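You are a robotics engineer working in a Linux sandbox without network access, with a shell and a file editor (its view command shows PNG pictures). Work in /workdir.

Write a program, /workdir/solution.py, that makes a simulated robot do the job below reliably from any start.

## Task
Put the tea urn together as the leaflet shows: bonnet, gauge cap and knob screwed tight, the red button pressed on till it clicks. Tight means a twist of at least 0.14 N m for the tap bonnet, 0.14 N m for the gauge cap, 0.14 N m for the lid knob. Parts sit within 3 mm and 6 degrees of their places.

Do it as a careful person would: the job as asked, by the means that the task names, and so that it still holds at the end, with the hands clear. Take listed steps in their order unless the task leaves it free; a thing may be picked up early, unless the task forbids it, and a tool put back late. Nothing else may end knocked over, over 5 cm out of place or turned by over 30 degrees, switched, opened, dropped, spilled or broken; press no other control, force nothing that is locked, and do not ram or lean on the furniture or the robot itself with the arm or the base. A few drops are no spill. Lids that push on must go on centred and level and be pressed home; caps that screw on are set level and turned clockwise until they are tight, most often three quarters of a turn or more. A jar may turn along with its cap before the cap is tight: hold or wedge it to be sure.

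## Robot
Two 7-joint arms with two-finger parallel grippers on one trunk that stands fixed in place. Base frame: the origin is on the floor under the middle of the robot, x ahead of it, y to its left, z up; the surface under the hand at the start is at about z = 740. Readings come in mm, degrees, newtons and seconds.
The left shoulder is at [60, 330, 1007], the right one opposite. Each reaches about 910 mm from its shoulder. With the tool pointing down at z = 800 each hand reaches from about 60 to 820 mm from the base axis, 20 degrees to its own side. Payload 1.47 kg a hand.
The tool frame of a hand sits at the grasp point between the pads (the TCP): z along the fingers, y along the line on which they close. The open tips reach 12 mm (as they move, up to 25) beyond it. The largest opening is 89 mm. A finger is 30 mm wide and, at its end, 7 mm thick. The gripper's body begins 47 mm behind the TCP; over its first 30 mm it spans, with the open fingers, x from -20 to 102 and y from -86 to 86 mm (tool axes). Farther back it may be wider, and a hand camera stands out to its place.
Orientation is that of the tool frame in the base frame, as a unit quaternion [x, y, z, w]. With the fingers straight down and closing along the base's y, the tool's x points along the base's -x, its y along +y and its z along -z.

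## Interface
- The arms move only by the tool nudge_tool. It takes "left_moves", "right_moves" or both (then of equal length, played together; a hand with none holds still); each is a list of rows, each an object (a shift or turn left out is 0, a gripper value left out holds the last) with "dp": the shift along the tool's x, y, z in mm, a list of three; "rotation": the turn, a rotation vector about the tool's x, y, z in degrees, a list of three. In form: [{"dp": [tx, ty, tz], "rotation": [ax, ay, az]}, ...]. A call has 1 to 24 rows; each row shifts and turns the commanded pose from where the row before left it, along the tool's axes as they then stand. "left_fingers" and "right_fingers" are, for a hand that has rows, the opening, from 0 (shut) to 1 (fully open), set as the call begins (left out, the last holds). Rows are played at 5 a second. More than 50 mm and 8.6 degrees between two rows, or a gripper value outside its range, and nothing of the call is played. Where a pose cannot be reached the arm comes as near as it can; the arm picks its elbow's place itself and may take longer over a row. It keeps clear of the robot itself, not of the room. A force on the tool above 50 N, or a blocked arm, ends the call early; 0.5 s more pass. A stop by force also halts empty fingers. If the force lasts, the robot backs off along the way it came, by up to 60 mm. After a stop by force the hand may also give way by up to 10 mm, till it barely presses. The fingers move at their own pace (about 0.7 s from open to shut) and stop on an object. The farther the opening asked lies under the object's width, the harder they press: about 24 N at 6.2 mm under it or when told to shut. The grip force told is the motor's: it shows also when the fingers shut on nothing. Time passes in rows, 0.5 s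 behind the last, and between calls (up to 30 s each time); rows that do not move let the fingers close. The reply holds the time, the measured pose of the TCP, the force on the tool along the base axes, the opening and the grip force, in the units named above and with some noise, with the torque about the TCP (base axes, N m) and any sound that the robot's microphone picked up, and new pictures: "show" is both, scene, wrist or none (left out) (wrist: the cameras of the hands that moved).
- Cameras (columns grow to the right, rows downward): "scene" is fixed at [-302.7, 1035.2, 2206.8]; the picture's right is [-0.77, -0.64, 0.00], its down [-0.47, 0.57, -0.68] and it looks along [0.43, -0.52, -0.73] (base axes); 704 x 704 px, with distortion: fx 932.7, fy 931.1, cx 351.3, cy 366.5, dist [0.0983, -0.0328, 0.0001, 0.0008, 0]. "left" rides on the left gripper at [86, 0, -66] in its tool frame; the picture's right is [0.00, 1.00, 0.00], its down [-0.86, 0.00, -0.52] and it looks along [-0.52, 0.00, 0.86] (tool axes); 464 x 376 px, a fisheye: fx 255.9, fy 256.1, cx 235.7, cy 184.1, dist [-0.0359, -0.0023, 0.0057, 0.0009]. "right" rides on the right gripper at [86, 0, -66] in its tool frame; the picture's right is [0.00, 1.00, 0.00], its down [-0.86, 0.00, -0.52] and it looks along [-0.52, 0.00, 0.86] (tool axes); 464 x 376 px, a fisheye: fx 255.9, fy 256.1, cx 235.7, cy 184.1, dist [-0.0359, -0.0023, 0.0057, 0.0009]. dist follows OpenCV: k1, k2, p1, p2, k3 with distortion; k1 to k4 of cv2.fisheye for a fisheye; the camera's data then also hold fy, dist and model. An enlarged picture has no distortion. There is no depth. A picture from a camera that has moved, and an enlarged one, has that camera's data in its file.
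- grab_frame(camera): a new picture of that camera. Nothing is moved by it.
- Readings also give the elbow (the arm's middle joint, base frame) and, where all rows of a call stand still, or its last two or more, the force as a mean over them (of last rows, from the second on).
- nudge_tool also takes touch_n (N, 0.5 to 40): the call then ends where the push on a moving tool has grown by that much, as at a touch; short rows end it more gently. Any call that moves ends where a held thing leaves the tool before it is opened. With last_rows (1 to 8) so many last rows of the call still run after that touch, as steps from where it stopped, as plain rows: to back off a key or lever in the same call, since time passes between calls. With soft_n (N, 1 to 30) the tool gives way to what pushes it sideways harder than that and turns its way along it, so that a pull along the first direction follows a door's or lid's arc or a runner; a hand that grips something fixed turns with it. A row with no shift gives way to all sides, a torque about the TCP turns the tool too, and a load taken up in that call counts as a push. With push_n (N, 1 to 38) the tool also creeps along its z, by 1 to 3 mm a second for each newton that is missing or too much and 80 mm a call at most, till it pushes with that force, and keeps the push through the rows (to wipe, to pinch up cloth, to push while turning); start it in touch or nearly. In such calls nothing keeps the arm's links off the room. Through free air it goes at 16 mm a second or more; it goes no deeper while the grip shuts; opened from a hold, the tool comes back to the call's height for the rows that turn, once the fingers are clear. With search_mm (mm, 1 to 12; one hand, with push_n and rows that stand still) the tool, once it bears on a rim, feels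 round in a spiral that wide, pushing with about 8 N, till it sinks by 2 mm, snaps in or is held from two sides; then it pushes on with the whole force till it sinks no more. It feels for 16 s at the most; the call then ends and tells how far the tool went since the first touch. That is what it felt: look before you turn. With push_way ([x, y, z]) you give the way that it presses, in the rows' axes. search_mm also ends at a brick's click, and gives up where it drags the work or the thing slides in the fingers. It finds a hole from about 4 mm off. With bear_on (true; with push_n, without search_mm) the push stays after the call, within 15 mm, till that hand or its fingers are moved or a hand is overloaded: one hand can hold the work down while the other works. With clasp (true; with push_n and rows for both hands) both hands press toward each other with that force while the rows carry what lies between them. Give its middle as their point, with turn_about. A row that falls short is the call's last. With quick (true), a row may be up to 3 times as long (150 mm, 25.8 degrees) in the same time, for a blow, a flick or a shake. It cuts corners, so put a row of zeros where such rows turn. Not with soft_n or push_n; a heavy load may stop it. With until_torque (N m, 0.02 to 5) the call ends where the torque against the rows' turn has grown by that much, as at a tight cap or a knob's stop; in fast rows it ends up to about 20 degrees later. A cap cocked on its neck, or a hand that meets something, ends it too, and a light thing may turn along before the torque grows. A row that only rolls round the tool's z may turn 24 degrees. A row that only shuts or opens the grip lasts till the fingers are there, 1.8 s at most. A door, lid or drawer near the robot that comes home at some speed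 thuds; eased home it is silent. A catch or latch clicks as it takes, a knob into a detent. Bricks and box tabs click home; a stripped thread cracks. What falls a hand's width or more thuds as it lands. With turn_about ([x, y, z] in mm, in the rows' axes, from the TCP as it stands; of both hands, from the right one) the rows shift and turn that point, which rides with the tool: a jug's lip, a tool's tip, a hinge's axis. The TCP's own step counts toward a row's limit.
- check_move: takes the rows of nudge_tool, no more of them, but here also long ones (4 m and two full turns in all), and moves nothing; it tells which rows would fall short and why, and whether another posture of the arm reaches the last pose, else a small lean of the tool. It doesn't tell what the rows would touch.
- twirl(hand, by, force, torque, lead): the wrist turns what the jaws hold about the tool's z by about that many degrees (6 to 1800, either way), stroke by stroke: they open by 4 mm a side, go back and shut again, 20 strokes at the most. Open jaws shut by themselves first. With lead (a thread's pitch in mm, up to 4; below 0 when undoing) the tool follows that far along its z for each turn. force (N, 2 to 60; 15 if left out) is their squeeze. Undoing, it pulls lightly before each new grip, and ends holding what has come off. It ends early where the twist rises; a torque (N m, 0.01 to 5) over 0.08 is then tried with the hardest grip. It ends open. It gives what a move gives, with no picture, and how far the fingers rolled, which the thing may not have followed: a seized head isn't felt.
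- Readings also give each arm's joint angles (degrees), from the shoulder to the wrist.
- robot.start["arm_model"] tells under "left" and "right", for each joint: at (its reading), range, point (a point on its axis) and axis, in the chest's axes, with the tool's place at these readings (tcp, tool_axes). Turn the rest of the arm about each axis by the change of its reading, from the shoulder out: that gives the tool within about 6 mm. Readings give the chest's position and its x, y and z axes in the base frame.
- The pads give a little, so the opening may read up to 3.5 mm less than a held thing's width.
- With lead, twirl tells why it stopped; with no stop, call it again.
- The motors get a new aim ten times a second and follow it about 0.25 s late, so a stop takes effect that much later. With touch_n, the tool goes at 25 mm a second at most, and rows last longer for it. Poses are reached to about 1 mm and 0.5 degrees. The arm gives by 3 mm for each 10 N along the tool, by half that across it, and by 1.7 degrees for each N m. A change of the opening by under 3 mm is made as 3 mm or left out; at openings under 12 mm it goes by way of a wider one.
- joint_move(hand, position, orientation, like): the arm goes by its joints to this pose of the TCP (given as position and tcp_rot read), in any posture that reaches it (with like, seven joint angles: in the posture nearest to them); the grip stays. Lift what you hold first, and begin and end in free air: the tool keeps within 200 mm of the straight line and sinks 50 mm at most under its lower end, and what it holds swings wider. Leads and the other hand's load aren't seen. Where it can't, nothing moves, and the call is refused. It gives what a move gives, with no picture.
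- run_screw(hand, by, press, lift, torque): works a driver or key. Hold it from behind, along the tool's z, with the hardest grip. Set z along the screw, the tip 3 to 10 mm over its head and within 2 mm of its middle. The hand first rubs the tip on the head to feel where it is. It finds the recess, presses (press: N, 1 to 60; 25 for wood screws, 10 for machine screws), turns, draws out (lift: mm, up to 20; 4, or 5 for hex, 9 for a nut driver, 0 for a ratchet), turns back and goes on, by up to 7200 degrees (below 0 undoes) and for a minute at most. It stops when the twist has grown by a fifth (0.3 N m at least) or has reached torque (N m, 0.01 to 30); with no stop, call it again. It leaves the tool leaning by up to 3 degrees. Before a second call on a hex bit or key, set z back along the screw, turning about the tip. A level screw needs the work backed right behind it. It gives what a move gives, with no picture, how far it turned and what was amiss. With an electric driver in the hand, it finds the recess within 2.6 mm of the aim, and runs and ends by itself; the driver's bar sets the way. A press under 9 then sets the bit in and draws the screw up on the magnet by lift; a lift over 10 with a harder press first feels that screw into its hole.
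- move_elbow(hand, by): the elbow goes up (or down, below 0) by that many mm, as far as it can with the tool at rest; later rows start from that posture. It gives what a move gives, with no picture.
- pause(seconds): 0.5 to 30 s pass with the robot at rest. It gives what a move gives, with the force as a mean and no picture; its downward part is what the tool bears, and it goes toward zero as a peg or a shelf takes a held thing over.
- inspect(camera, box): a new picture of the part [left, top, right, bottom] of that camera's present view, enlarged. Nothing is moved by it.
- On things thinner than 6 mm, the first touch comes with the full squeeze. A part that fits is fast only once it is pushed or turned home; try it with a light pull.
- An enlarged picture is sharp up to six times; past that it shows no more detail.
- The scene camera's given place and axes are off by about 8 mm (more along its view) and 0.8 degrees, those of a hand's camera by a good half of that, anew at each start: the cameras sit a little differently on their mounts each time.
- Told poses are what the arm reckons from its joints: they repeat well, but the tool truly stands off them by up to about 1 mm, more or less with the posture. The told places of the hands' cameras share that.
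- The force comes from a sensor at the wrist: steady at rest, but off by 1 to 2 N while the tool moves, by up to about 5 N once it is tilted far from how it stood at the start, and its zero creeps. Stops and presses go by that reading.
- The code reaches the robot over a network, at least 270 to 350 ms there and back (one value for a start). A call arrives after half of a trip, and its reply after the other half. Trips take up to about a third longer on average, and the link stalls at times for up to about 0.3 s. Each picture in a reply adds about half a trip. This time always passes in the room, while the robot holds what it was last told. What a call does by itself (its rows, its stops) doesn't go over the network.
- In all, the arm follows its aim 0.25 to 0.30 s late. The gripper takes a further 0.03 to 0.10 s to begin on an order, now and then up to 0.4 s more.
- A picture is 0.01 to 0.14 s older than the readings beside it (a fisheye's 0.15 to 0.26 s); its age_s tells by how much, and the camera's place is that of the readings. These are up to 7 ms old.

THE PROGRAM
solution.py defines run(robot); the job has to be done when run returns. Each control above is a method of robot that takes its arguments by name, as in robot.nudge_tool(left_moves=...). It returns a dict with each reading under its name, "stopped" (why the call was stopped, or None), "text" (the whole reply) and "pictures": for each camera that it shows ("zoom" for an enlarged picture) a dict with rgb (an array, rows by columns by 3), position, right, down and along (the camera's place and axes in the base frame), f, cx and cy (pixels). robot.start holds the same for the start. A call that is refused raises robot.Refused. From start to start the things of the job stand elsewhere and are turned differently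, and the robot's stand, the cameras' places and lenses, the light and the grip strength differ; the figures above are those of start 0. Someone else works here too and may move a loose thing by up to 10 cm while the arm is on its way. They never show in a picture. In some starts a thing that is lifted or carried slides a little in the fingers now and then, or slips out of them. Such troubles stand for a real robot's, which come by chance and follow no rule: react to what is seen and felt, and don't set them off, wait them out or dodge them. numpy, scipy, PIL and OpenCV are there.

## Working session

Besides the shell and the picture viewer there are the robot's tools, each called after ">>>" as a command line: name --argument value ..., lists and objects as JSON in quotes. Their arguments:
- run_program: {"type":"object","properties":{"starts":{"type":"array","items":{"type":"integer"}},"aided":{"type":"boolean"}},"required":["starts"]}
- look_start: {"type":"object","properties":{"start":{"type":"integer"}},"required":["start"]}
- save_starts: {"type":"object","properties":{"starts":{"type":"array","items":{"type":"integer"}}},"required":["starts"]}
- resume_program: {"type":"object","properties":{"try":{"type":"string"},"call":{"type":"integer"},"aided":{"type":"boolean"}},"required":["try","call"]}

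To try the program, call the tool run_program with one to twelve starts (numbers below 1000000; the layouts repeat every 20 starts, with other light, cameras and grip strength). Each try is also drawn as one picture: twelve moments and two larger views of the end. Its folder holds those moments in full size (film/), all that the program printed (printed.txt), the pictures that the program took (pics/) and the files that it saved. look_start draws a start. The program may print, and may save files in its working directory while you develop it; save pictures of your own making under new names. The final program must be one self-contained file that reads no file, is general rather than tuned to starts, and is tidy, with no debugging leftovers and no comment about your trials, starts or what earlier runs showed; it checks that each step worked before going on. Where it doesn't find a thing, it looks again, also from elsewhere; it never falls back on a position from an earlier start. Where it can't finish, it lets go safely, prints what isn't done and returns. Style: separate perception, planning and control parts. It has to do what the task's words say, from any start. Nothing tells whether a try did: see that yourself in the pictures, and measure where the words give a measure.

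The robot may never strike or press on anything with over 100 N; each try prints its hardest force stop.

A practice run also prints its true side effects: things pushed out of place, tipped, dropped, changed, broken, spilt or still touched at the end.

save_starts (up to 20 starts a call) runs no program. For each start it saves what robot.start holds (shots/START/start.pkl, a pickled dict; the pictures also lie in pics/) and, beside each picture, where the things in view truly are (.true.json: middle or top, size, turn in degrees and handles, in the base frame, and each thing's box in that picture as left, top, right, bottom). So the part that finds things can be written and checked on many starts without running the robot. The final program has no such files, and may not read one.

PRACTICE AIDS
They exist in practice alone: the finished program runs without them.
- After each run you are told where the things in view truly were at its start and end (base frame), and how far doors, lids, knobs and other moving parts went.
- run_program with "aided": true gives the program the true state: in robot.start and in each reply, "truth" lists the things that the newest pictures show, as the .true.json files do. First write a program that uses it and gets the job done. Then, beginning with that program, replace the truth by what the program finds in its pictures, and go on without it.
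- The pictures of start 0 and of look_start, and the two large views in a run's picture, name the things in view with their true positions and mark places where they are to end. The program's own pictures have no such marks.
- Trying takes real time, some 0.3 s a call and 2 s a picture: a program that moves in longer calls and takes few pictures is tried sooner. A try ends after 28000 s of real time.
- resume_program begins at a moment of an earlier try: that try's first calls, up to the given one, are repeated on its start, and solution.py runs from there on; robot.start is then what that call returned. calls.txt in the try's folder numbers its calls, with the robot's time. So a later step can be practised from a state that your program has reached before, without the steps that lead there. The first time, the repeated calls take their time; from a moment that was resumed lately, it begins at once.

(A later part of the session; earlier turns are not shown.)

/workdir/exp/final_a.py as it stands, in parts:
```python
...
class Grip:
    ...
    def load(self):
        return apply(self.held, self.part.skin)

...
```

>>> run_program --starts '[128,129,130,133,134,136,137,138,139,140,141,142]'

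```text
start 128: the program ran to its end; ended at 990 s after 506 calls; force stops 0; side effects: none; picture: runs/037_start128/film.png
truly, at the start (base frame, mm): drip pan middle [614.0, 453.0, 750.0], turned 1.0 degrees; drip grid middle [412.0, 581.0, 753.0], turned -108.0 degrees; tap plunger middle [268.0, 227.0, 763.0], turned 0.0 degrees; tap spring middle [227.0, 35.0, 746.0], turned -55.0 degrees; gauge tube middle [564.0, -198.0, 822.0], turned -82.0 degrees; pump stem middle [607.0, 48.0, 801.0], turned -16.0 degrees; leaf basket middle [411.0, 263.0, 762.0], turned -84.0 degrees; white filter disc middle [325.0, 430.0, 756.0], turned -143.0 degrees; water spreader middle [504.0, 410.0, 748.0], turned 81.0 degrees; sealing ring middle [301.0, -370.0, 745.0], turned 5.0 degrees; urn lid middle [366.0, -140.0, 759.0], turned -85.0 degrees; tap bonnet middle [487.0, -114.0, 748.0], turned 93.0 degrees; red tap button middle [246.0, -147.0, 747.0], turned 138.0 degrees; gauge cap middle [632.0, -356.0, 754.0], turned -77.0 degrees; lid knob middle [508.0, -341.0, 751.0], turned -108.0 degrees; tea urn middle [410.0, 82.0, 868.0], turned -90.0 degrees
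truly, at the end (base frame, mm): drip pan middle [320.0, 100.0, 756.0], turned 90.0 degrees; drip grid middle [320.0, 101.0, 763.0], turned 90.0 degrees; gauge tube middle [459.0, -11.0, 933.0], turned -64.0 degrees; water spreader middle [460.0, 98.0, 958.0], turned 26.0 degrees; urn lid middle [459.0, 101.0, 1002.0], turned -84.0 degrees; tap bonnet middle [319.0, 100.0, 884.0], turned -110.0 degrees; red tap button middle [319.0, 101.0, 906.0], turned -70.0 degrees; lid knob middle [459.0, 101.0, 1023.0], turned -67.0 degrees; empty tier middle [385.0, -560.0, 765.0], turned -90.0 degrees; green chutney pot middle [483.0, -465.0, 753.0], turned -90.0 degrees; chapati tier middle [390.0, -725.0, 765.0], turned -90.0 degrees; curry tier middle [540.0, -585.0, 765.0], turned -90.0 degrees; red pickle pot middle [557.0, -465.0, 753.0], turned -90.0 degrees
The urn is put together.

start 129: the program ran to its end; ended at 1461 s after 779 calls; force stops 0; side effects: none; picture: runs/037_start129/film.png
truly, at the start (base frame, mm): drip pan middle [566.0, 450.0, 750.0], turned -86.0 degrees; drip grid middle [256.0, 266.0, 753.0], turned 160.0 degrees; tap plunger middle [275.0, 176.0, 763.0], turned -60.0 degrees; tap spring middle [518.0, -217.0, 746.0], turned 147.0 degrees; gauge tube middle [581.0, -417.0, 822.0], turned -98.0 degrees; pump stem middle [369.0, 497.0, 801.0], turned -99.0 degrees; leaf basket middle [589.0, 234.0, 762.0], turned -94.0 degrees; white filter disc middle [437.0, 345.0, 756.0], turned 154.0 degrees; water spreader middle [399.0, 176.0, 748.0], turned -94.0 degrees; sealing ring middle [339.0, -479.0, 745.0], turned -10.0 degrees; urn lid middle [365.0, -243.0, 759.0], turned -62.0 degrees; tap bonnet middle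 [236.0, 117.0, 748.0], turned 74.0 degrees; red tap button middle [643.0, -32.0, 747.0], turned 64.0 degrees; gauge cap middle [630.0, -495.0, 754.0], turned 140.0 degrees; lid knob middle [697.0, -222.0, 751.0], turned -154.0 degrees; tea urn middle [410.0, -18.0, 868.0], turned -90.0 degrees
truly, at the end (base frame, mm): drip pan middle [321.0, 0.0, 756.0], turned -90.0 degrees; drip grid middle [321.0, 0.0, 763.0], turned -90.0 degrees; urn lid middle [460.0, 1.0, 1002.0], turned -28.0 degrees; tap bonnet middle [320.0, 0.0, 884.0], turned -65.0 degrees; red tap button middle [320.0, 1.0, 906.0], turned -125.0 degrees; gauge cap middle [460.0, -110.0, 1002.0], turned -179.0 degrees; lid knob middle [460.0, 1.0, 1023.0], turned -121.0 degrees; empty tier middle [385.0, -660.0, 765.0], turned -90.0 degrees; green chutney pot middle [483.0, -565.0, 753.0], turned -90.0 degrees; red pickle pot middle [557.0, -565.0, 753.0], turned -90.0 degrees
water spreader: it slipped out of the fingers
urn lid: the urn lid is not where it was seen
urn lid: it slipped out of the fingers
The urn is put together.

start 130: the program ran to its end; ended at 1050 s after 563 calls; force stops 0; side effects: none; picture: runs/037_start130/film.png
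truly, at the start (base frame, mm): drip pan middle [532.0, 567.0, 750.0], turned 132.0 degrees; drip grid middle [389.0, 539.0, 753.0], turned 89.0 degrees; tap plunger middle [359.0, 458.0, 763.0], turned -97.0 degrees; tap spring middle [636.0, 74.0, 746.0], turned 123.0 degrees; gauge tube middle [648.0, -274.0, 822.0], turned -95.0 degrees; pump stem middle [612.0, 426.0, 801.0], turned -84.0 degrees; leaf basket middle [573.0, 284.0, 762.0], turned 7.0 degrees; white filter disc middle [265.0, 358.0, 756.0], turned 156.0 degrees; water spreader middle [410.0, 314.0, 748.0], turned -89.0 degrees; sealing ring middle [345.0, -372.0, 745.0], turned -88.0 degrees; urn lid middle [377.0, -142.0, 759.0], turned -80.0 degrees; tap bonnet middle [232.0, 113.0, 748.0], turned 138.0 degrees; red tap button middle [514.0, -271.0, 747.0], turned -27.0 degrees; gauge cap middle [670.0, -143.0, 754.0], turned 170.0 degrees; lid knob middle [703.0, -347.0, 751.0], turned -149.0 degrees; tea urn middle [410.0, 82.0, 868.0], turned -90.0 degrees
truly, at the end (base frame, mm): drip pan middle [321.0, 101.0, 756.0], turned -90.0 degrees; drip grid middle [321.0, 101.0, 763.0], turned -90.0 degrees; tap plunger middle [320.0, 101.0, 885.0], turned 78.0 degrees; water spreader middle [461.0, 99.0, 958.0], turned -109.0 degrees; urn lid middle [459.0, 101.0, 1002.0], turned -70.0 degrees; tap bonnet middle [320.0, 100.0, 884.0], turned 3.0 degrees; red tap button middle [320.0, 101.0, 906.0], turned 113.0 degrees; gauge cap middle [460.0, -10.0, 1002.0], turned -156.0 degrees; lid knob middle [459.0, 101.0, 1023.0], turned -75.0 degrees; empty tier middle [385.0, -560.0, 765.0], turned -90.0 degrees; green chutney pot middle [483.0, -465.0, 753.0], turned -90.0 degrees; chapati tier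 middle [390.0, -725.0, 765.0], turned -90.0 degrees; curry tier middle [540.0, -585.0, 765.0], turned -90.0 degrees; red pickle pot middle [557.0, -465.0, 753.0], turned -90.0 degrees
The urn is put together.

start 133: the program ran to its end; ended at 1470 s after 742 calls; force stops 0; side effects: none; picture: runs/037_start133/film.png
truly, at the start (base frame, mm): drip pan middle [660.0, 401.0, 750.0], turned -40.0 degrees; drip grid middle [371.0, 119.0, 753.0], turned 12.0 degrees; tap plunger middle [470.0, 74.0, 763.0], turned -118.0 degrees; tap spring middle [652.0, -431.0, 746.0], turned 168.0 degrees; gauge tube middle [718.0, -504.0, 822.0], turned -58.0 degrees; pump stem middle [373.0, 236.0, 801.0], turned 165.0 degrees; leaf basket middle [655.0, 206.0, 762.0], turned -86.0 degrees; white filter disc middle [414.0, 343.0, 756.0], turned -180.0 degrees; water spreader middle [515.0, 160.0, 748.0], turned 92.0 degrees; sealing ring middle [396.0, -531.0, 745.0], turned 90.0 degrees; urn lid middle [498.0, -272.0, 759.0], turned -88.0 degrees; tap bonnet middle [749.0, -19.0, 748.0], turned -66.0 degrees; red tap button middle [692.0, -399.0, 747.0], turned 137.0 degrees; gauge cap middle [627.0, -215.0, 754.0], turned 123.0 degrees; lid knob middle [451.0, -405.0, 751.0], turned 52.0 degrees; tea urn middle [510.0, -68.0, 868.0], turned -90.0 degrees
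truly, at the end (base frame, mm): drip pan middle [421.0, -50.0, 756.0], turned -90.0 degrees; drip grid middle [421.0, -49.0, 763.0], turned -90.0 degrees; gauge tube middle [559.0, -160.0, 933.0], turned -25.0 degrees; water spreader middle [559.0, -50.0, 958.0], turned -40.0 degrees; sealing ring middle [560.0, -51.0, 978.0], turned 155.0 degrees; urn lid middle [561.0, -49.0, 1002.0], turned -72.0 degrees; tap bonnet middle [420.0, -50.0, 884.0], turned -26.0 degrees; red tap button middle [421.0, -50.0, 906.0], turned -39.0 degrees; gauge cap middle [560.0, -160.0, 1002.0], turned 132.0 degrees; lid knob middle [561.0, -49.0, 1023.0], turned 88.0 degrees; empty tier middle [485.0, -710.0, 765.0], turned -90.0 degrees
drip grid: it slipped out of the fingers
water spreader: the left arm was stopped: stopped (left hand): the held thing left the tool; the commanded pose is now the measured one
The urn is put together.

start 134: the program ran to its end; ended at 1170 s after 653 calls; force stops 0; side effects: none; picture: runs/037_start134/film.png
truly, at the start (base frame, mm): drip pan middle [569.0, 410.0, 750.0], turned 174.0 degrees; drip grid middle [373.0, 493.0, 753.0], turned 110.0 degrees; tap plunger middle [343.0, 103.0, 763.0], turned -20.0 degrees; tap spring middle [721.0, 103.0, 746.0], turned 145.0 degrees; gauge tube middle [601.0, -442.0, 822.0], turned -92.0 degrees; pump stem middle [370.0, 201.0, 801.0], turned 162.0 degrees; leaf basket middle [651.0, 249.0, 762.0], turned -70.0 degrees; white filter disc middle [398.0, 322.0, 756.0], turned 103.0 degrees; water spreader middle [488.0, 183.0, 748.0], turned -96.0 degrees; sealing ring middle [430.0, -482.0, 745.0], turned 92.0 degrees; urn lid middle [580.0, -254.0, 759.0], turned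 -88.0 degrees; tap bonnet middle [339.0, 10.0, 748.0], turned 80.0 degrees; red tap button middle [710.0, -460.0, 747.0], turned 27.0 degrees; gauge cap middle [769.0, -106.0, 754.0], turned 75.0 degrees; lid knob middle [744.0, 25.0, 751.0], turned -85.0 degrees; tea urn middle [510.0, -18.0, 868.0], turned -90.0 degrees
truly, at the end (base frame, mm): drip pan middle [421.0, 0.0, 756.0], turned -90.0 degrees; drip grid middle [421.0, 0.0, 763.0], turned -90.0 degrees; urn lid middle [561.0, 1.0, 1002.0], turned -88.0 degrees; tap bonnet middle [420.0, 0.0, 884.0], turned 90.0 degrees; red tap button middle [420.0, 0.0, 906.0], turned -103.0 degrees; gauge cap middle [560.0, -110.0, 1002.0], turned -127.0 degrees; lid knob middle [561.0, 1.0, 1023.0], turned 28.0 degrees; empty tier middle [485.0, -660.0, 765.0], turned -90.0 degrees
The urn is put together.

start 136: the program ran to its end; ended at 1009 s after 533 calls; force stops 0; side effects: none; picture: runs/037_start136/film.png
truly, at the start (base frame, mm): drip pan middle [509.0, 355.0, 750.0], turned -58.0 degrees; drip grid middle [404.0, 505.0, 753.0], turned -1.0 degrees; tap plunger middle [230.0, 47.0, 763.0], turned 156.0 degrees; tap spring middle [620.0, -57.0, 746.0], turned 89.0 degrees; gauge tube middle [586.0, -441.0, 822.0], turned -92.0 degrees; pump stem middle [492.0, 461.0, 801.0], turned -50.0 degrees; leaf basket middle [479.0, 213.0, 762.0], turned -115.0 degrees; white filter disc middle [361.0, 378.0, 756.0], turned -60.0 degrees; water spreader middle [318.0, 217.0, 748.0], turned 160.0 degrees; sealing ring middle [425.0, -424.0, 745.0], turned -88.0 degrees; urn lid middle [450.0, -229.0, 759.0], turned -83.0 degrees; tap bonnet middle [305.0, -276.0, 748.0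], turned -96.0 degrees; red tap button middle [253.0, -248.0, 747.0], turned 140.0 degrees; gauge cap middle [698.0, -244.0, 754.0], turned -52.0 degrees; lid knob middle [639.0, -176.0, 751.0], turned -76.0 degrees; tea urn middle [410.0, -18.0, 868.0], turned -90.0 degrees
truly, at the end (base frame, mm): drip pan middle [321.0, 0.0, 756.0], turned 90.0 degrees; drip grid middle [321.0, 0.0, 763.0], turned 90.0 degrees; water spreader middle [461.0, 0.0, 958.0], turned 150.0 degrees; urn lid middle [460.0, 1.0, 1002.0], turned -64.0 degrees; gauge cap middle [460.0, -110.0, 1002.0], turned -49.0 degrees; lid knob middle [460.0, 1.0, 1023.0], turned -51.0 degrees; empty tier middle [385.0, -660.0, 765.0], turned -90.0 degrees; green chutney pot middle [483.0, -565.0, 753.0], turned -90.0 degrees; red pickle pot middle [557.0, -565.0, 753.0], turned -90.0 degrees
The urn is put together.

start 137: the program ran to its end; ended at 1138 s after 623 calls; force stops 0; side effects: none; picture: runs/037_start137/film.png
truly, at the start (base frame, mm): drip pan middle [559.0, 476.0, 750.0], turned 131.0 degrees; drip grid middle [379.0, 452.0, 753.0], turned 129.0 degrees; tap plunger middle [271.0, -210.0, 763.0], turned 33.0 degrees; tap spring middle [632.0, 12.0, 746.0], turned -29.0 degrees; gauge tube middle [625.0, -402.0, 822.0], turned -61.0 degrees; pump stem middle [571.0, 347.0, 801.0], turned -116.0 degrees; leaf basket middle [560.0, 199.0, 762.0], turned -126.0 degrees; white filter disc middle [356.0, 319.0, 756.0], turned -134.0 degrees; water spreader middle [394.0, 173.0, 748.0], turned -95.0 degrees; sealing ring middle [374.0, -437.0, 745.0], turned 88.0 degrees; urn lid middle [413.0, -248.0, 759.0], turned -85.0 degrees; tap bonnet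 middle [229.0, 143.0, 748.0], turned 104.0 degrees; red tap button middle [488.0, -446.0, 747.0], turned -94.0 degrees; gauge cap middle [661.0, -73.0, 754.0], turned 56.0 degrees; lid knob middle [634.0, -267.0, 751.0], turned -37.0 degrees; tea urn middle [410.0, -18.0, 868.0], turned -90.0 degrees
truly, at the end (base frame, mm): drip pan middle [321.0, 0.0, 756.0], turned -90.0 degrees; drip grid middle [321.0, 1.0, 763.0], turned -90.0 degrees; gauge tube middle [460.0, -110.0, 933.0], turned -41.0 degrees; water spreader middle [460.0, -1.0, 958.0], turned -104.0 degrees; urn lid middle [460.0, 1.0, 1002.0], turned -59.0 degrees; tap bonnet middle [320.0, 0.0, 884.0], turned -15.0 degrees; red tap button middle [321.0, 0.0, 906.0], turned 76.0 degrees; gauge cap middle [460.0, -110.0, 1002.0], turned 50.0 degrees; lid knob middle [460.0, 1.0, 1023.0], turned 12.0 degrees; empty tier middle [385.0, -660.0, 765.0], turned -90.0 degrees; green chutney pot middle [483.0, -565.0, 753.0], turned -90.0 degrees; red pickle pot middle [557.0, -565.0, 753.0], turned -90.0 degrees
leaf basket: the fingers don't hold the leaf basket: they stand at 0.0 mm
leaf basket: the leaf basket is not where it was seen
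The urn is put together.

start 138: the program ran to its end; ended at 1274 s after 647 calls; force stops 0; side effects: none; picture: runs/037_start138/film.png
truly, at the start (base frame, mm): drip pan middle [584.0, 568.0, 750.0], turned -9.0 degrees; drip grid middle [270.0, 249.0, 753.0], turned 62.0 degrees; tap plunger middle [219.0, 146.0, 763.0], turned -21.0 degrees; tap spring middle [532.0, -180.0, 746.0], turned 147.0 degrees; gauge tube middle [564.0, -317.0, 822.0], turned -59.0 degrees; pump stem middle [456.0, 409.0, 801.0], turned -4.0 degrees; leaf basket middle [544.0, 289.0, 762.0], turned -77.0 degrees; white filter disc middle [282.0, 441.0, 756.0], turned -66.0 degrees; water spreader middle [385.0, 288.0, 748.0], turned -88.0 degrees; sealing ring middle [340.0, -346.0, 745.0], turned -114.0 degrees; urn lid middle [384.0, -128.0, 759.0], turned -90.0 degrees; tap bonnet middle [225.0, -5.0, 748.0], turned -64.0 degrees; red tap button middle [504.0, -238.0, 747.0], turned -155.0 degrees; gauge cap middle [614.0, 45.0, 754.0], turned -166.0 degrees; lid knob middle [246.0, -86.0, 751.0], turned -72.0 degrees; tea urn middle [410.0, 82.0, 868.0], turned -90.0 degrees
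truly, at the end (base frame, mm): drip pan middle [320.0, 97.0, 756.0], turned -89.0 degrees; drip grid middle [320.0, 97.0, 763.0], turned -89.0 degrees; gauge tube middle [461.0, -11.0, 933.0], turned -19.0 degrees; water spreader middle [460.0, 100.0, 958.0], turned -113.0 degrees; sealing ring middle [459.0, 98.0, 978.0], turned -120.0 degrees; urn lid middle [460.0, 99.0, 1002.0], turned -80.0 degrees; tap bonnet middle [319.0, 97.0, 884.0], turned 43.0 degrees; red tap button middle [319.0, 97.0, 906.0], turned 0.0 degrees; gauge cap middle [461.0, -11.0, 1002.0], turned -166.0 degrees; lid knob middle [460.0, 99.0, 1023.0], turned -87.0 degrees; empty tier middle [385.0, -560.0, 765.0], turned -90.0 degrees; green chutney pot middle [483.0, -465.0, 753.0], turned -90.0 degrees; chapati tier middle [390.0, -725.0, 765.0], turned -90.0 degrees; curry tier middle [540.0, -585.0, 765.0], turned -90.0 degrees; red pickle pot middle [557.0, -465.0, 753.0], turned -90.0 degrees
drip grid: the fingers don't hold the drip grid: they stand at 0.0 mm
drip grid: the drip grid is not where it was seen
The urn is put together.

start 139: the program ran to its end; ended at 1075 s after 558 calls; force stops 0; side effects: none; picture: runs/037_start139/film.png
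truly, at the start (base frame, mm): drip pan middle [555.0, 506.0, 750.0], turned 83.0 degrees; drip grid middle [420.0, 503.0, 753.0], turned 114.0 degrees; tap plunger middle [238.0, -16.0, 763.0], turned 169.0 degrees; tap spring middle [583.0, 106.0, 746.0], turned -1.0 degrees; gauge tube middle [543.0, -387.0, 822.0], turned -119.0 degrees; pump stem middle [536.0, 385.0, 801.0], turned -97.0 degrees; leaf basket middle [548.0, 224.0, 762.0], turned 115.0 degrees; white filter disc middle [315.0, 341.0, 756.0], turned 164.0 degrees; water spreader middle [331.0, 202.0, 748.0], turned -96.0 degrees; sealing ring middle [281.0, -446.0, 745.0], turned 110.0 degrees; urn lid middle [461.0, -230.0, 759.0], turned -86.0 degrees; tap bonnet middle [238.0, 39.0, 748.0], turned 39.0 degrees; red tap button middle [665.0, -353.0, 747.0], turned -83.0 degrees; gauge cap middle [584.0, -216.0, 754.0], turned -61.0 degrees; lid knob middle [643.0, -24.0, 751.0], turned -84.0 degrees; tea urn middle [410.0, -18.0, 868.0], turned -90.0 degrees
truly, at the end (base frame, mm): drip pan middle [321.0, 0.0, 756.0], turned 90.0 degrees; drip grid middle [321.0, 1.0, 763.0], turned -90.0 degrees; gauge tube middle [460.0, -109.0, 933.0], turned -98.0 degrees; water spreader middle [459.0, -1.0, 958.0], turned -107.0 degrees; sealing ring middle [460.0, -1.0, 978.0], turned 105.0 degrees; urn lid middle [459.0, 1.0, 1002.0], turned -77.0 degrees; tap bonnet middle [320.0, 0.0, 884.0], turned -126.0 degrees; red tap button middle [320.0, 1.0, 906.0], turned 88.0 degrees; gauge cap middle [460.0, -110.0, 1002.0], turned -49.0 degrees; lid knob middle [459.0, 1.0, 1023.0], turned -23.0 degrees; empty tier middle [385.0, -660.0, 765.0], turned -90.0 degrees; green chutney pot middle [483.0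, -565.0, 753.0], turned -90.0 degrees; red pickle pot middle [557.0, -565.0, 753.0], turned -90.0 degrees
The urn is put together.

start 140: the program ran to its end; ended at 1090 s after 550 calls; force stops 0; side effects: none; picture: runs/037_start140/film.png
truly, at the start (base frame, mm): drip pan middle [683.0, 403.0, 750.0], turned 112.0 degrees; drip grid middle [343.0, 351.0, 753.0], turned -9.0 degrees; tap plunger middle [479.0, 464.0, 763.0], turned -73.0 degrees; tap spring middle [573.0, -245.0, 746.0], turned 177.0 degrees; gauge tube middle [694.0, -327.0, 822.0], turned -84.0 degrees; pump stem middle [431.0, 355.0, 801.0], turned -149.0 degrees; leaf basket middle [645.0, 268.0, 762.0], turned 28.0 degrees; white filter disc middle [344.0, 230.0, 756.0], turned 2.0 degrees; water spreader middle [485.0, 243.0, 748.0], turned -90.0 degrees; sealing ring middle [425.0, -421.0, 745.0], turned -96.0 degrees; urn lid middle [413.0, -193.0, 759.0], turned -15.0 degrees; tap bonnet middle [302.0, -5.0, 748.0], turned 59.0 degrees; red tap button middle [712.0, 115.0, 747.0], turned 52.0 degrees; gauge cap middle [747.0, -434.0, 754.0], turned -143.0 degrees; lid knob middle [603.0, -192.0, 751.0], turned -129.0 degrees; tea urn middle [510.0, 32.0, 868.0], turned -90.0 degrees
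truly, at the end (base frame, mm): drip pan middle [421.0, 50.0, 756.0], turned 90.0 degrees; drip grid middle [421.0, 51.0, 763.0], turned 90.0 degrees; gauge tube middle [560.0, -60.0, 933.0], turned -130.0 degrees; water spreader middle [560.0, 50.0, 958.0], turned -95.0 degrees; sealing ring middle [559.0, 49.0, 978.0], turned -47.0 degrees; urn lid middle [559.0, 51.0, 1002.0], turned 3.0 degrees; tap bonnet middle [420.0, 49.0, 884.0], turned 172.0 degrees; red tap button middle [420.0, 49.0, 906.0], turned 167.0 degrees; gauge cap middle [560.0, -60.0, 1002.0], turned -105.0 degrees; lid knob middle [559.0, 51.0, 1023.0], turned -106.0 degrees; empty tier middle [485.0, -610.0, 765.0], turned -90.0 degrees
The urn is put together.

start 141: the program ran to its end; ended at 1454 s after 778 calls; force stops 0; side effects: none; picture: runs/037_start141/film.png
truly, at the start (base frame, mm): drip pan middle [708.0, 409.0, 750.0], turned -175.0 degrees; drip grid middle [528.0, 411.0, 753.0], turned 29.0 degrees; tap plunger middle [419.0, 355.0, 763.0], turned -136.0 degrees; tap spring middle [695.0, -381.0, 746.0], turned 123.0 degrees; gauge tube middle [821.0, -487.0, 822.0], turned -72.0 degrees; pump stem middle [696.0, 209.0, 801.0], turned 16.0 degrees; leaf basket middle [578.0, 107.0, 762.0], turned 89.0 degrees; white filter disc middle [579.0, 292.0, 756.0], turned 165.0 degrees; water spreader middle [418.0, 168.0, 748.0], turned 88.0 degrees; sealing ring middle [461.0, -520.0, 745.0], turned 73.0 degrees; urn lid middle [504.0, -319.0, 759.0], turned -178.0 degrees; tap bonnet middle [629.0, -296.0, 748.0], turned 48.0 degrees; red tap button middle [362.0, -262.0, 747.0], turned 75.0 degrees; gauge cap middle [650.0, -536.0, 754.0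], turned 151.0 degrees; lid knob middle [386.0, -201.0, 751.0], turned 89.0 degrees; tea urn middle [560.0, -68.0, 868.0], turned -90.0 degrees
truly, at the end (base frame, mm): drip pan middle [471.0, -51.0, 756.0], turned 90.0 degrees; drip grid middle [471.0, -50.0, 763.0], turned -90.0 degrees; tap plunger middle [470.0, -50.0, 885.0], turned 69.0 degrees; white filter disc middle [609.0, -50.0, 925.0], turned -105.0 degrees; water spreader middle [609.0, -50.0, 958.0], turned 47.0 degrees; urn lid middle [610.0, -50.0, 1002.0], turned 173.0 degrees; tap bonnet middle [470.0, -50.0, 884.0], turned -135.0 degrees; red tap button middle [470.0, -50.0, 906.0], turned -159.0 degrees; gauge cap middle [610.0, -160.0, 1002.0], turned -172.0 degrees; lid knob middle [610.0, -50.0, 1023.0], turned 73.0 degrees
drip pan: it slipped out of the fingers
drip pan: it slipped out of the fingers
pump stem: it slipped out of the fingers
The urn is put together.

start 142: the program ran to its end; ended at 1068 s after 557 calls; force stops 0; side effects: none; picture: runs/037_start142/film.png
truly, at the start (base frame, mm): drip pan middle [607.0, 538.0, 750.0], turned 130.0 degrees; drip grid middle [403.0, 474.0, 753.0], turned -46.0 degrees; tap plunger middle [397.0, 183.0, 763.0], turned -159.0 degrees; tap spring middle [642.0, -375.0, 746.0], turned -115.0 degrees; gauge tube middle [598.0, -318.0, 822.0], turned -91.0 degrees; pump stem middle [680.0, 417.0, 801.0], turned -99.0 degrees; leaf basket middle [641.0, 238.0, 762.0], turned -178.0 degrees; white filter disc middle [560.0, 406.0, 756.0], turned -48.0 degrees; water spreader middle [502.0, 247.0, 748.0], turned -78.0 degrees; sealing ring middle [431.0, -402.0, 745.0], turned -30.0 degrees; urn lid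 middle [514.0, -180.0, 759.0], turned -83.0 degrees; tap bonnet middle [382.0, -213.0, 748.0], turned -21.0 degrees; red tap button middle [323.0, -167.0, 747.0], turned 167.0 degrees; gauge cap middle [708.0, -460.0, 754.0], turned -164.0 degrees; lid knob middle [643.0, -116.0, 751.0], turned -158.0 degrees; tube holder middle [598.0, -318.0, 757.0], turned -91.0 degrees
truly, at the end (base frame, mm): drip pan middle [421.0, 50.0, 756.0], turned 90.0 degrees; drip grid middle [421.0, 50.0, 763.0], turned 90.0 degrees; water spreader middle [560.0, 50.0, 958.0], turned -83.0 degrees; urn lid middle [560.0, 51.0, 1002.0], turned -58.0 degrees; gauge cap middle [560.0, -60.0, 1002.0], turned -128.0 degrees; lid knob middle [560.0, 51.0, 1023.0], turned -130.0 degrees; empty tier middle [485.0, -610.0, 765.0], turned -90.0 degrees
The urn is put together.
```

View /workdir/runs/037_start129/film.png

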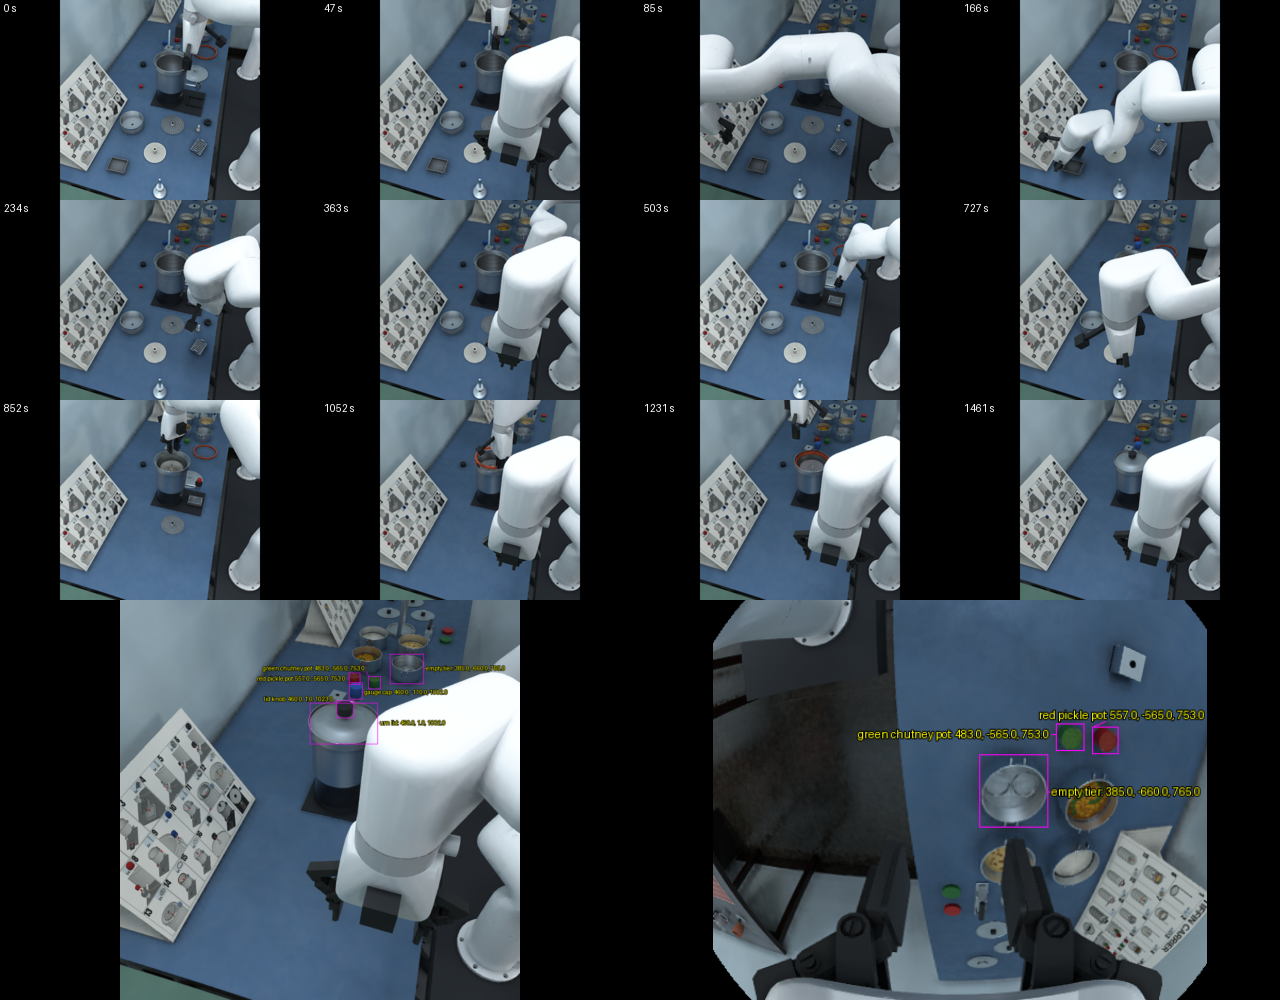

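```bash
cd /workdir; ls runs/037_start129; ls runs/037_start129/film | head -20; ls runs/037_start129/pics | wc -l; sed -n 200,206p runs/037_start129/calls.txt | cut -c1-400; cat tools/t_screw.py | head -30; cat tools/mont.py
```

```text
calls.txt
film
film.png
pics
printed.txt
solution.py
00_0s.png
01_47s.png
02_85s.png
03_166s.png
04_234s.png
05_363s.png
06_503s.png
07_727s.png
08_852s.png
09_1052s.png
10_1231s.png
11_1461s.png
250
200 364.8 s nudge_tool
201 365.1 s inspect
202 367.8 s nudge_tool
203 370.9 s joint_move
204 374.8 s joint_move
205 376.4 s nudge_tool
206 378.5 s nudge_tool
import re,sys,glob
for d in sorted(glob.glob('/workdir/runs/%s*'%sys.argv[1])):
    L=open(d+'/log.txt').read().split('\n'); part=None; out=None; last=None
    for l in L:
        if l.startswith('=== state'): 
            if out: print(out)
            out=None; part=' '.join(l.split()[3:-2])
        m=re.search(r"^#(\d+) \d+s \w+ (\w) .*?p \[([^\]]*)\] yaw (\S+) f \[([^\]]*)\]",l)
        if m: last=[float(x) for x in m[3].split()]; side=m[2]; f=[float(x) for x in m[5].split()]
        if l.strip().startswith('window'):
            base=last; out='%s %s %s %s:'%(d[-2:],part[-6:],side,l.split()[1:])
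        if out and l.strip().startswith('regrip'):
            s=float(l.split('sunk')[1].split()[0]); out+=' %.1f(%+.1f)'%(s,last[2]-(base[2]-s))
        if out and l.strip().startswith('stroke'): tw=l.split('tw')[1].split()[:2]; turned=l.split()[3]; out+=' F%.0f'%f[2]
        if out and l.strip().startswith('step'): out+=' s%s'%l.split('tw')[1].split()[0][1:4]
    if out: print(out)
#!/usr/bin/env python3
"""mont.py out cols size files..."""
import sys,cv2,numpy as np,os
out,cols,size=sys.argv[1],int(sys.argv[2]),int(sys.argv[3])
ims=[]
for f in sys.argv[4:]:
    a=cv2.imread(f); h,w=a.shape[:2]; k=size/max(h,w)
    a=cv2.resize(a,(int(w*k),int(h*k)),interpolation=cv2.INTER_AREA if k<1 else cv2.INTER_CUBIC)
    if os.environ.get('ROT'): a=a[::-1,::-1].copy()
    if os.environ.get('GAMMA'): a=(255*(a/255.)**float(os.environ['GAMMA'])).astype(np.uint8)
    b=np.zeros((size,size,3),np.uint8); b[:a.shape[0],:a.shape[1]]=a
    cv2.putText(b,os.path.basename(f)[:-4],(4,16),0,0.5,(0,255,255),1); ims.append(b)
while len(ims)%cols: ims.append(np.zeros((size,size,3),np.uint8))
cv2.imwrite(out,np.vstack([np.hstack(ims[i:i+cols]) for i in range(0,len(ims),cols)]))
```

```bash
cd /workdir; ls runs/037_start129/pics | head -8; ls runs/037_start129/pics | tail -12; cat runs/037_start129/pics/$(ls runs/037_start129/pics | grep json | tail -1) | head -c 600
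```

```text
000_left.json
000_left.png
000_right.json
000_right.png
000_scene.json
000_scene.png
007_right.json
007_right.png
764_right.json
764_right.png
773_zoom.json
773_zoom.png
779_zoom.json
779_zoom.png
794_right.json
794_right.png
805_zoom.json
805_zoom.png
839_zoom.json
839_zoom.png
{"position": [426.3, -80.8, 1127.9], "right": [-0.9283, 0.3719, -0.0031], "down": [0.3168, 0.7949, 0.5175], "along": [0.1949, 0.4794, -0.8557], "f": 945.3, "cx": 270.9, "cy": 66.5, "age_s": 0.225}
```

```bash
cd /workdir; cat > tools/checks.py <<'EOF'
"""checks.py out RUN... : the pictures taken after each of the last fittings (the hand leaves by joint_move soon after)"""
import sys,glob,json,os,cv2,numpy as np
rows=[]
for d in sys.argv[2:]:
    calls=[l.split()[-1] for l in open(d+'/calls.txt') if l.split()[0].isdigit()]
    zs=sorted(glob.glob(d+'/pics/*_zoom.png')); idx=[i for i,c in enumerate(calls) if c=='inspect']
    assert len(zs)==len(idx),(len(zs),len(idx))
    keep=[]
    for z,i in zip(zs,idx):
        before=calls[max(0,i-5):i]
        if 'joint_move' not in before and 'pause' not in before[-1:] and ('joint_move' in calls[i+1:i+4] or i>len(calls)-5) and json.load(open(z[:-3]+'json'))['position'][2]>930: keep.append(z)
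    ims=[cv2.resize(cv2.imread(z),(150,150),interpolation=cv2.INTER_AREA) for z in keep[-10:]]
    ims=[np.zeros((150,150,3),np.uint8)]*(10-len(ims))+ims
    row=np.hstack(ims); cv2.putText(row,d[-3:],(3,14),0,0.5,(0,255,255),1); rows.append(row)
cv2.imwrite(sys.argv[1],np.vstack(rows))
EOF
python3 tools/checks.py /tmp/c1.png runs/037_start{128,129,130,133,134,136}; python3 tools/checks.py /tmp/c2.png runs/037_start{137,138,139,140,141,142}
```

```text
(no output)
```

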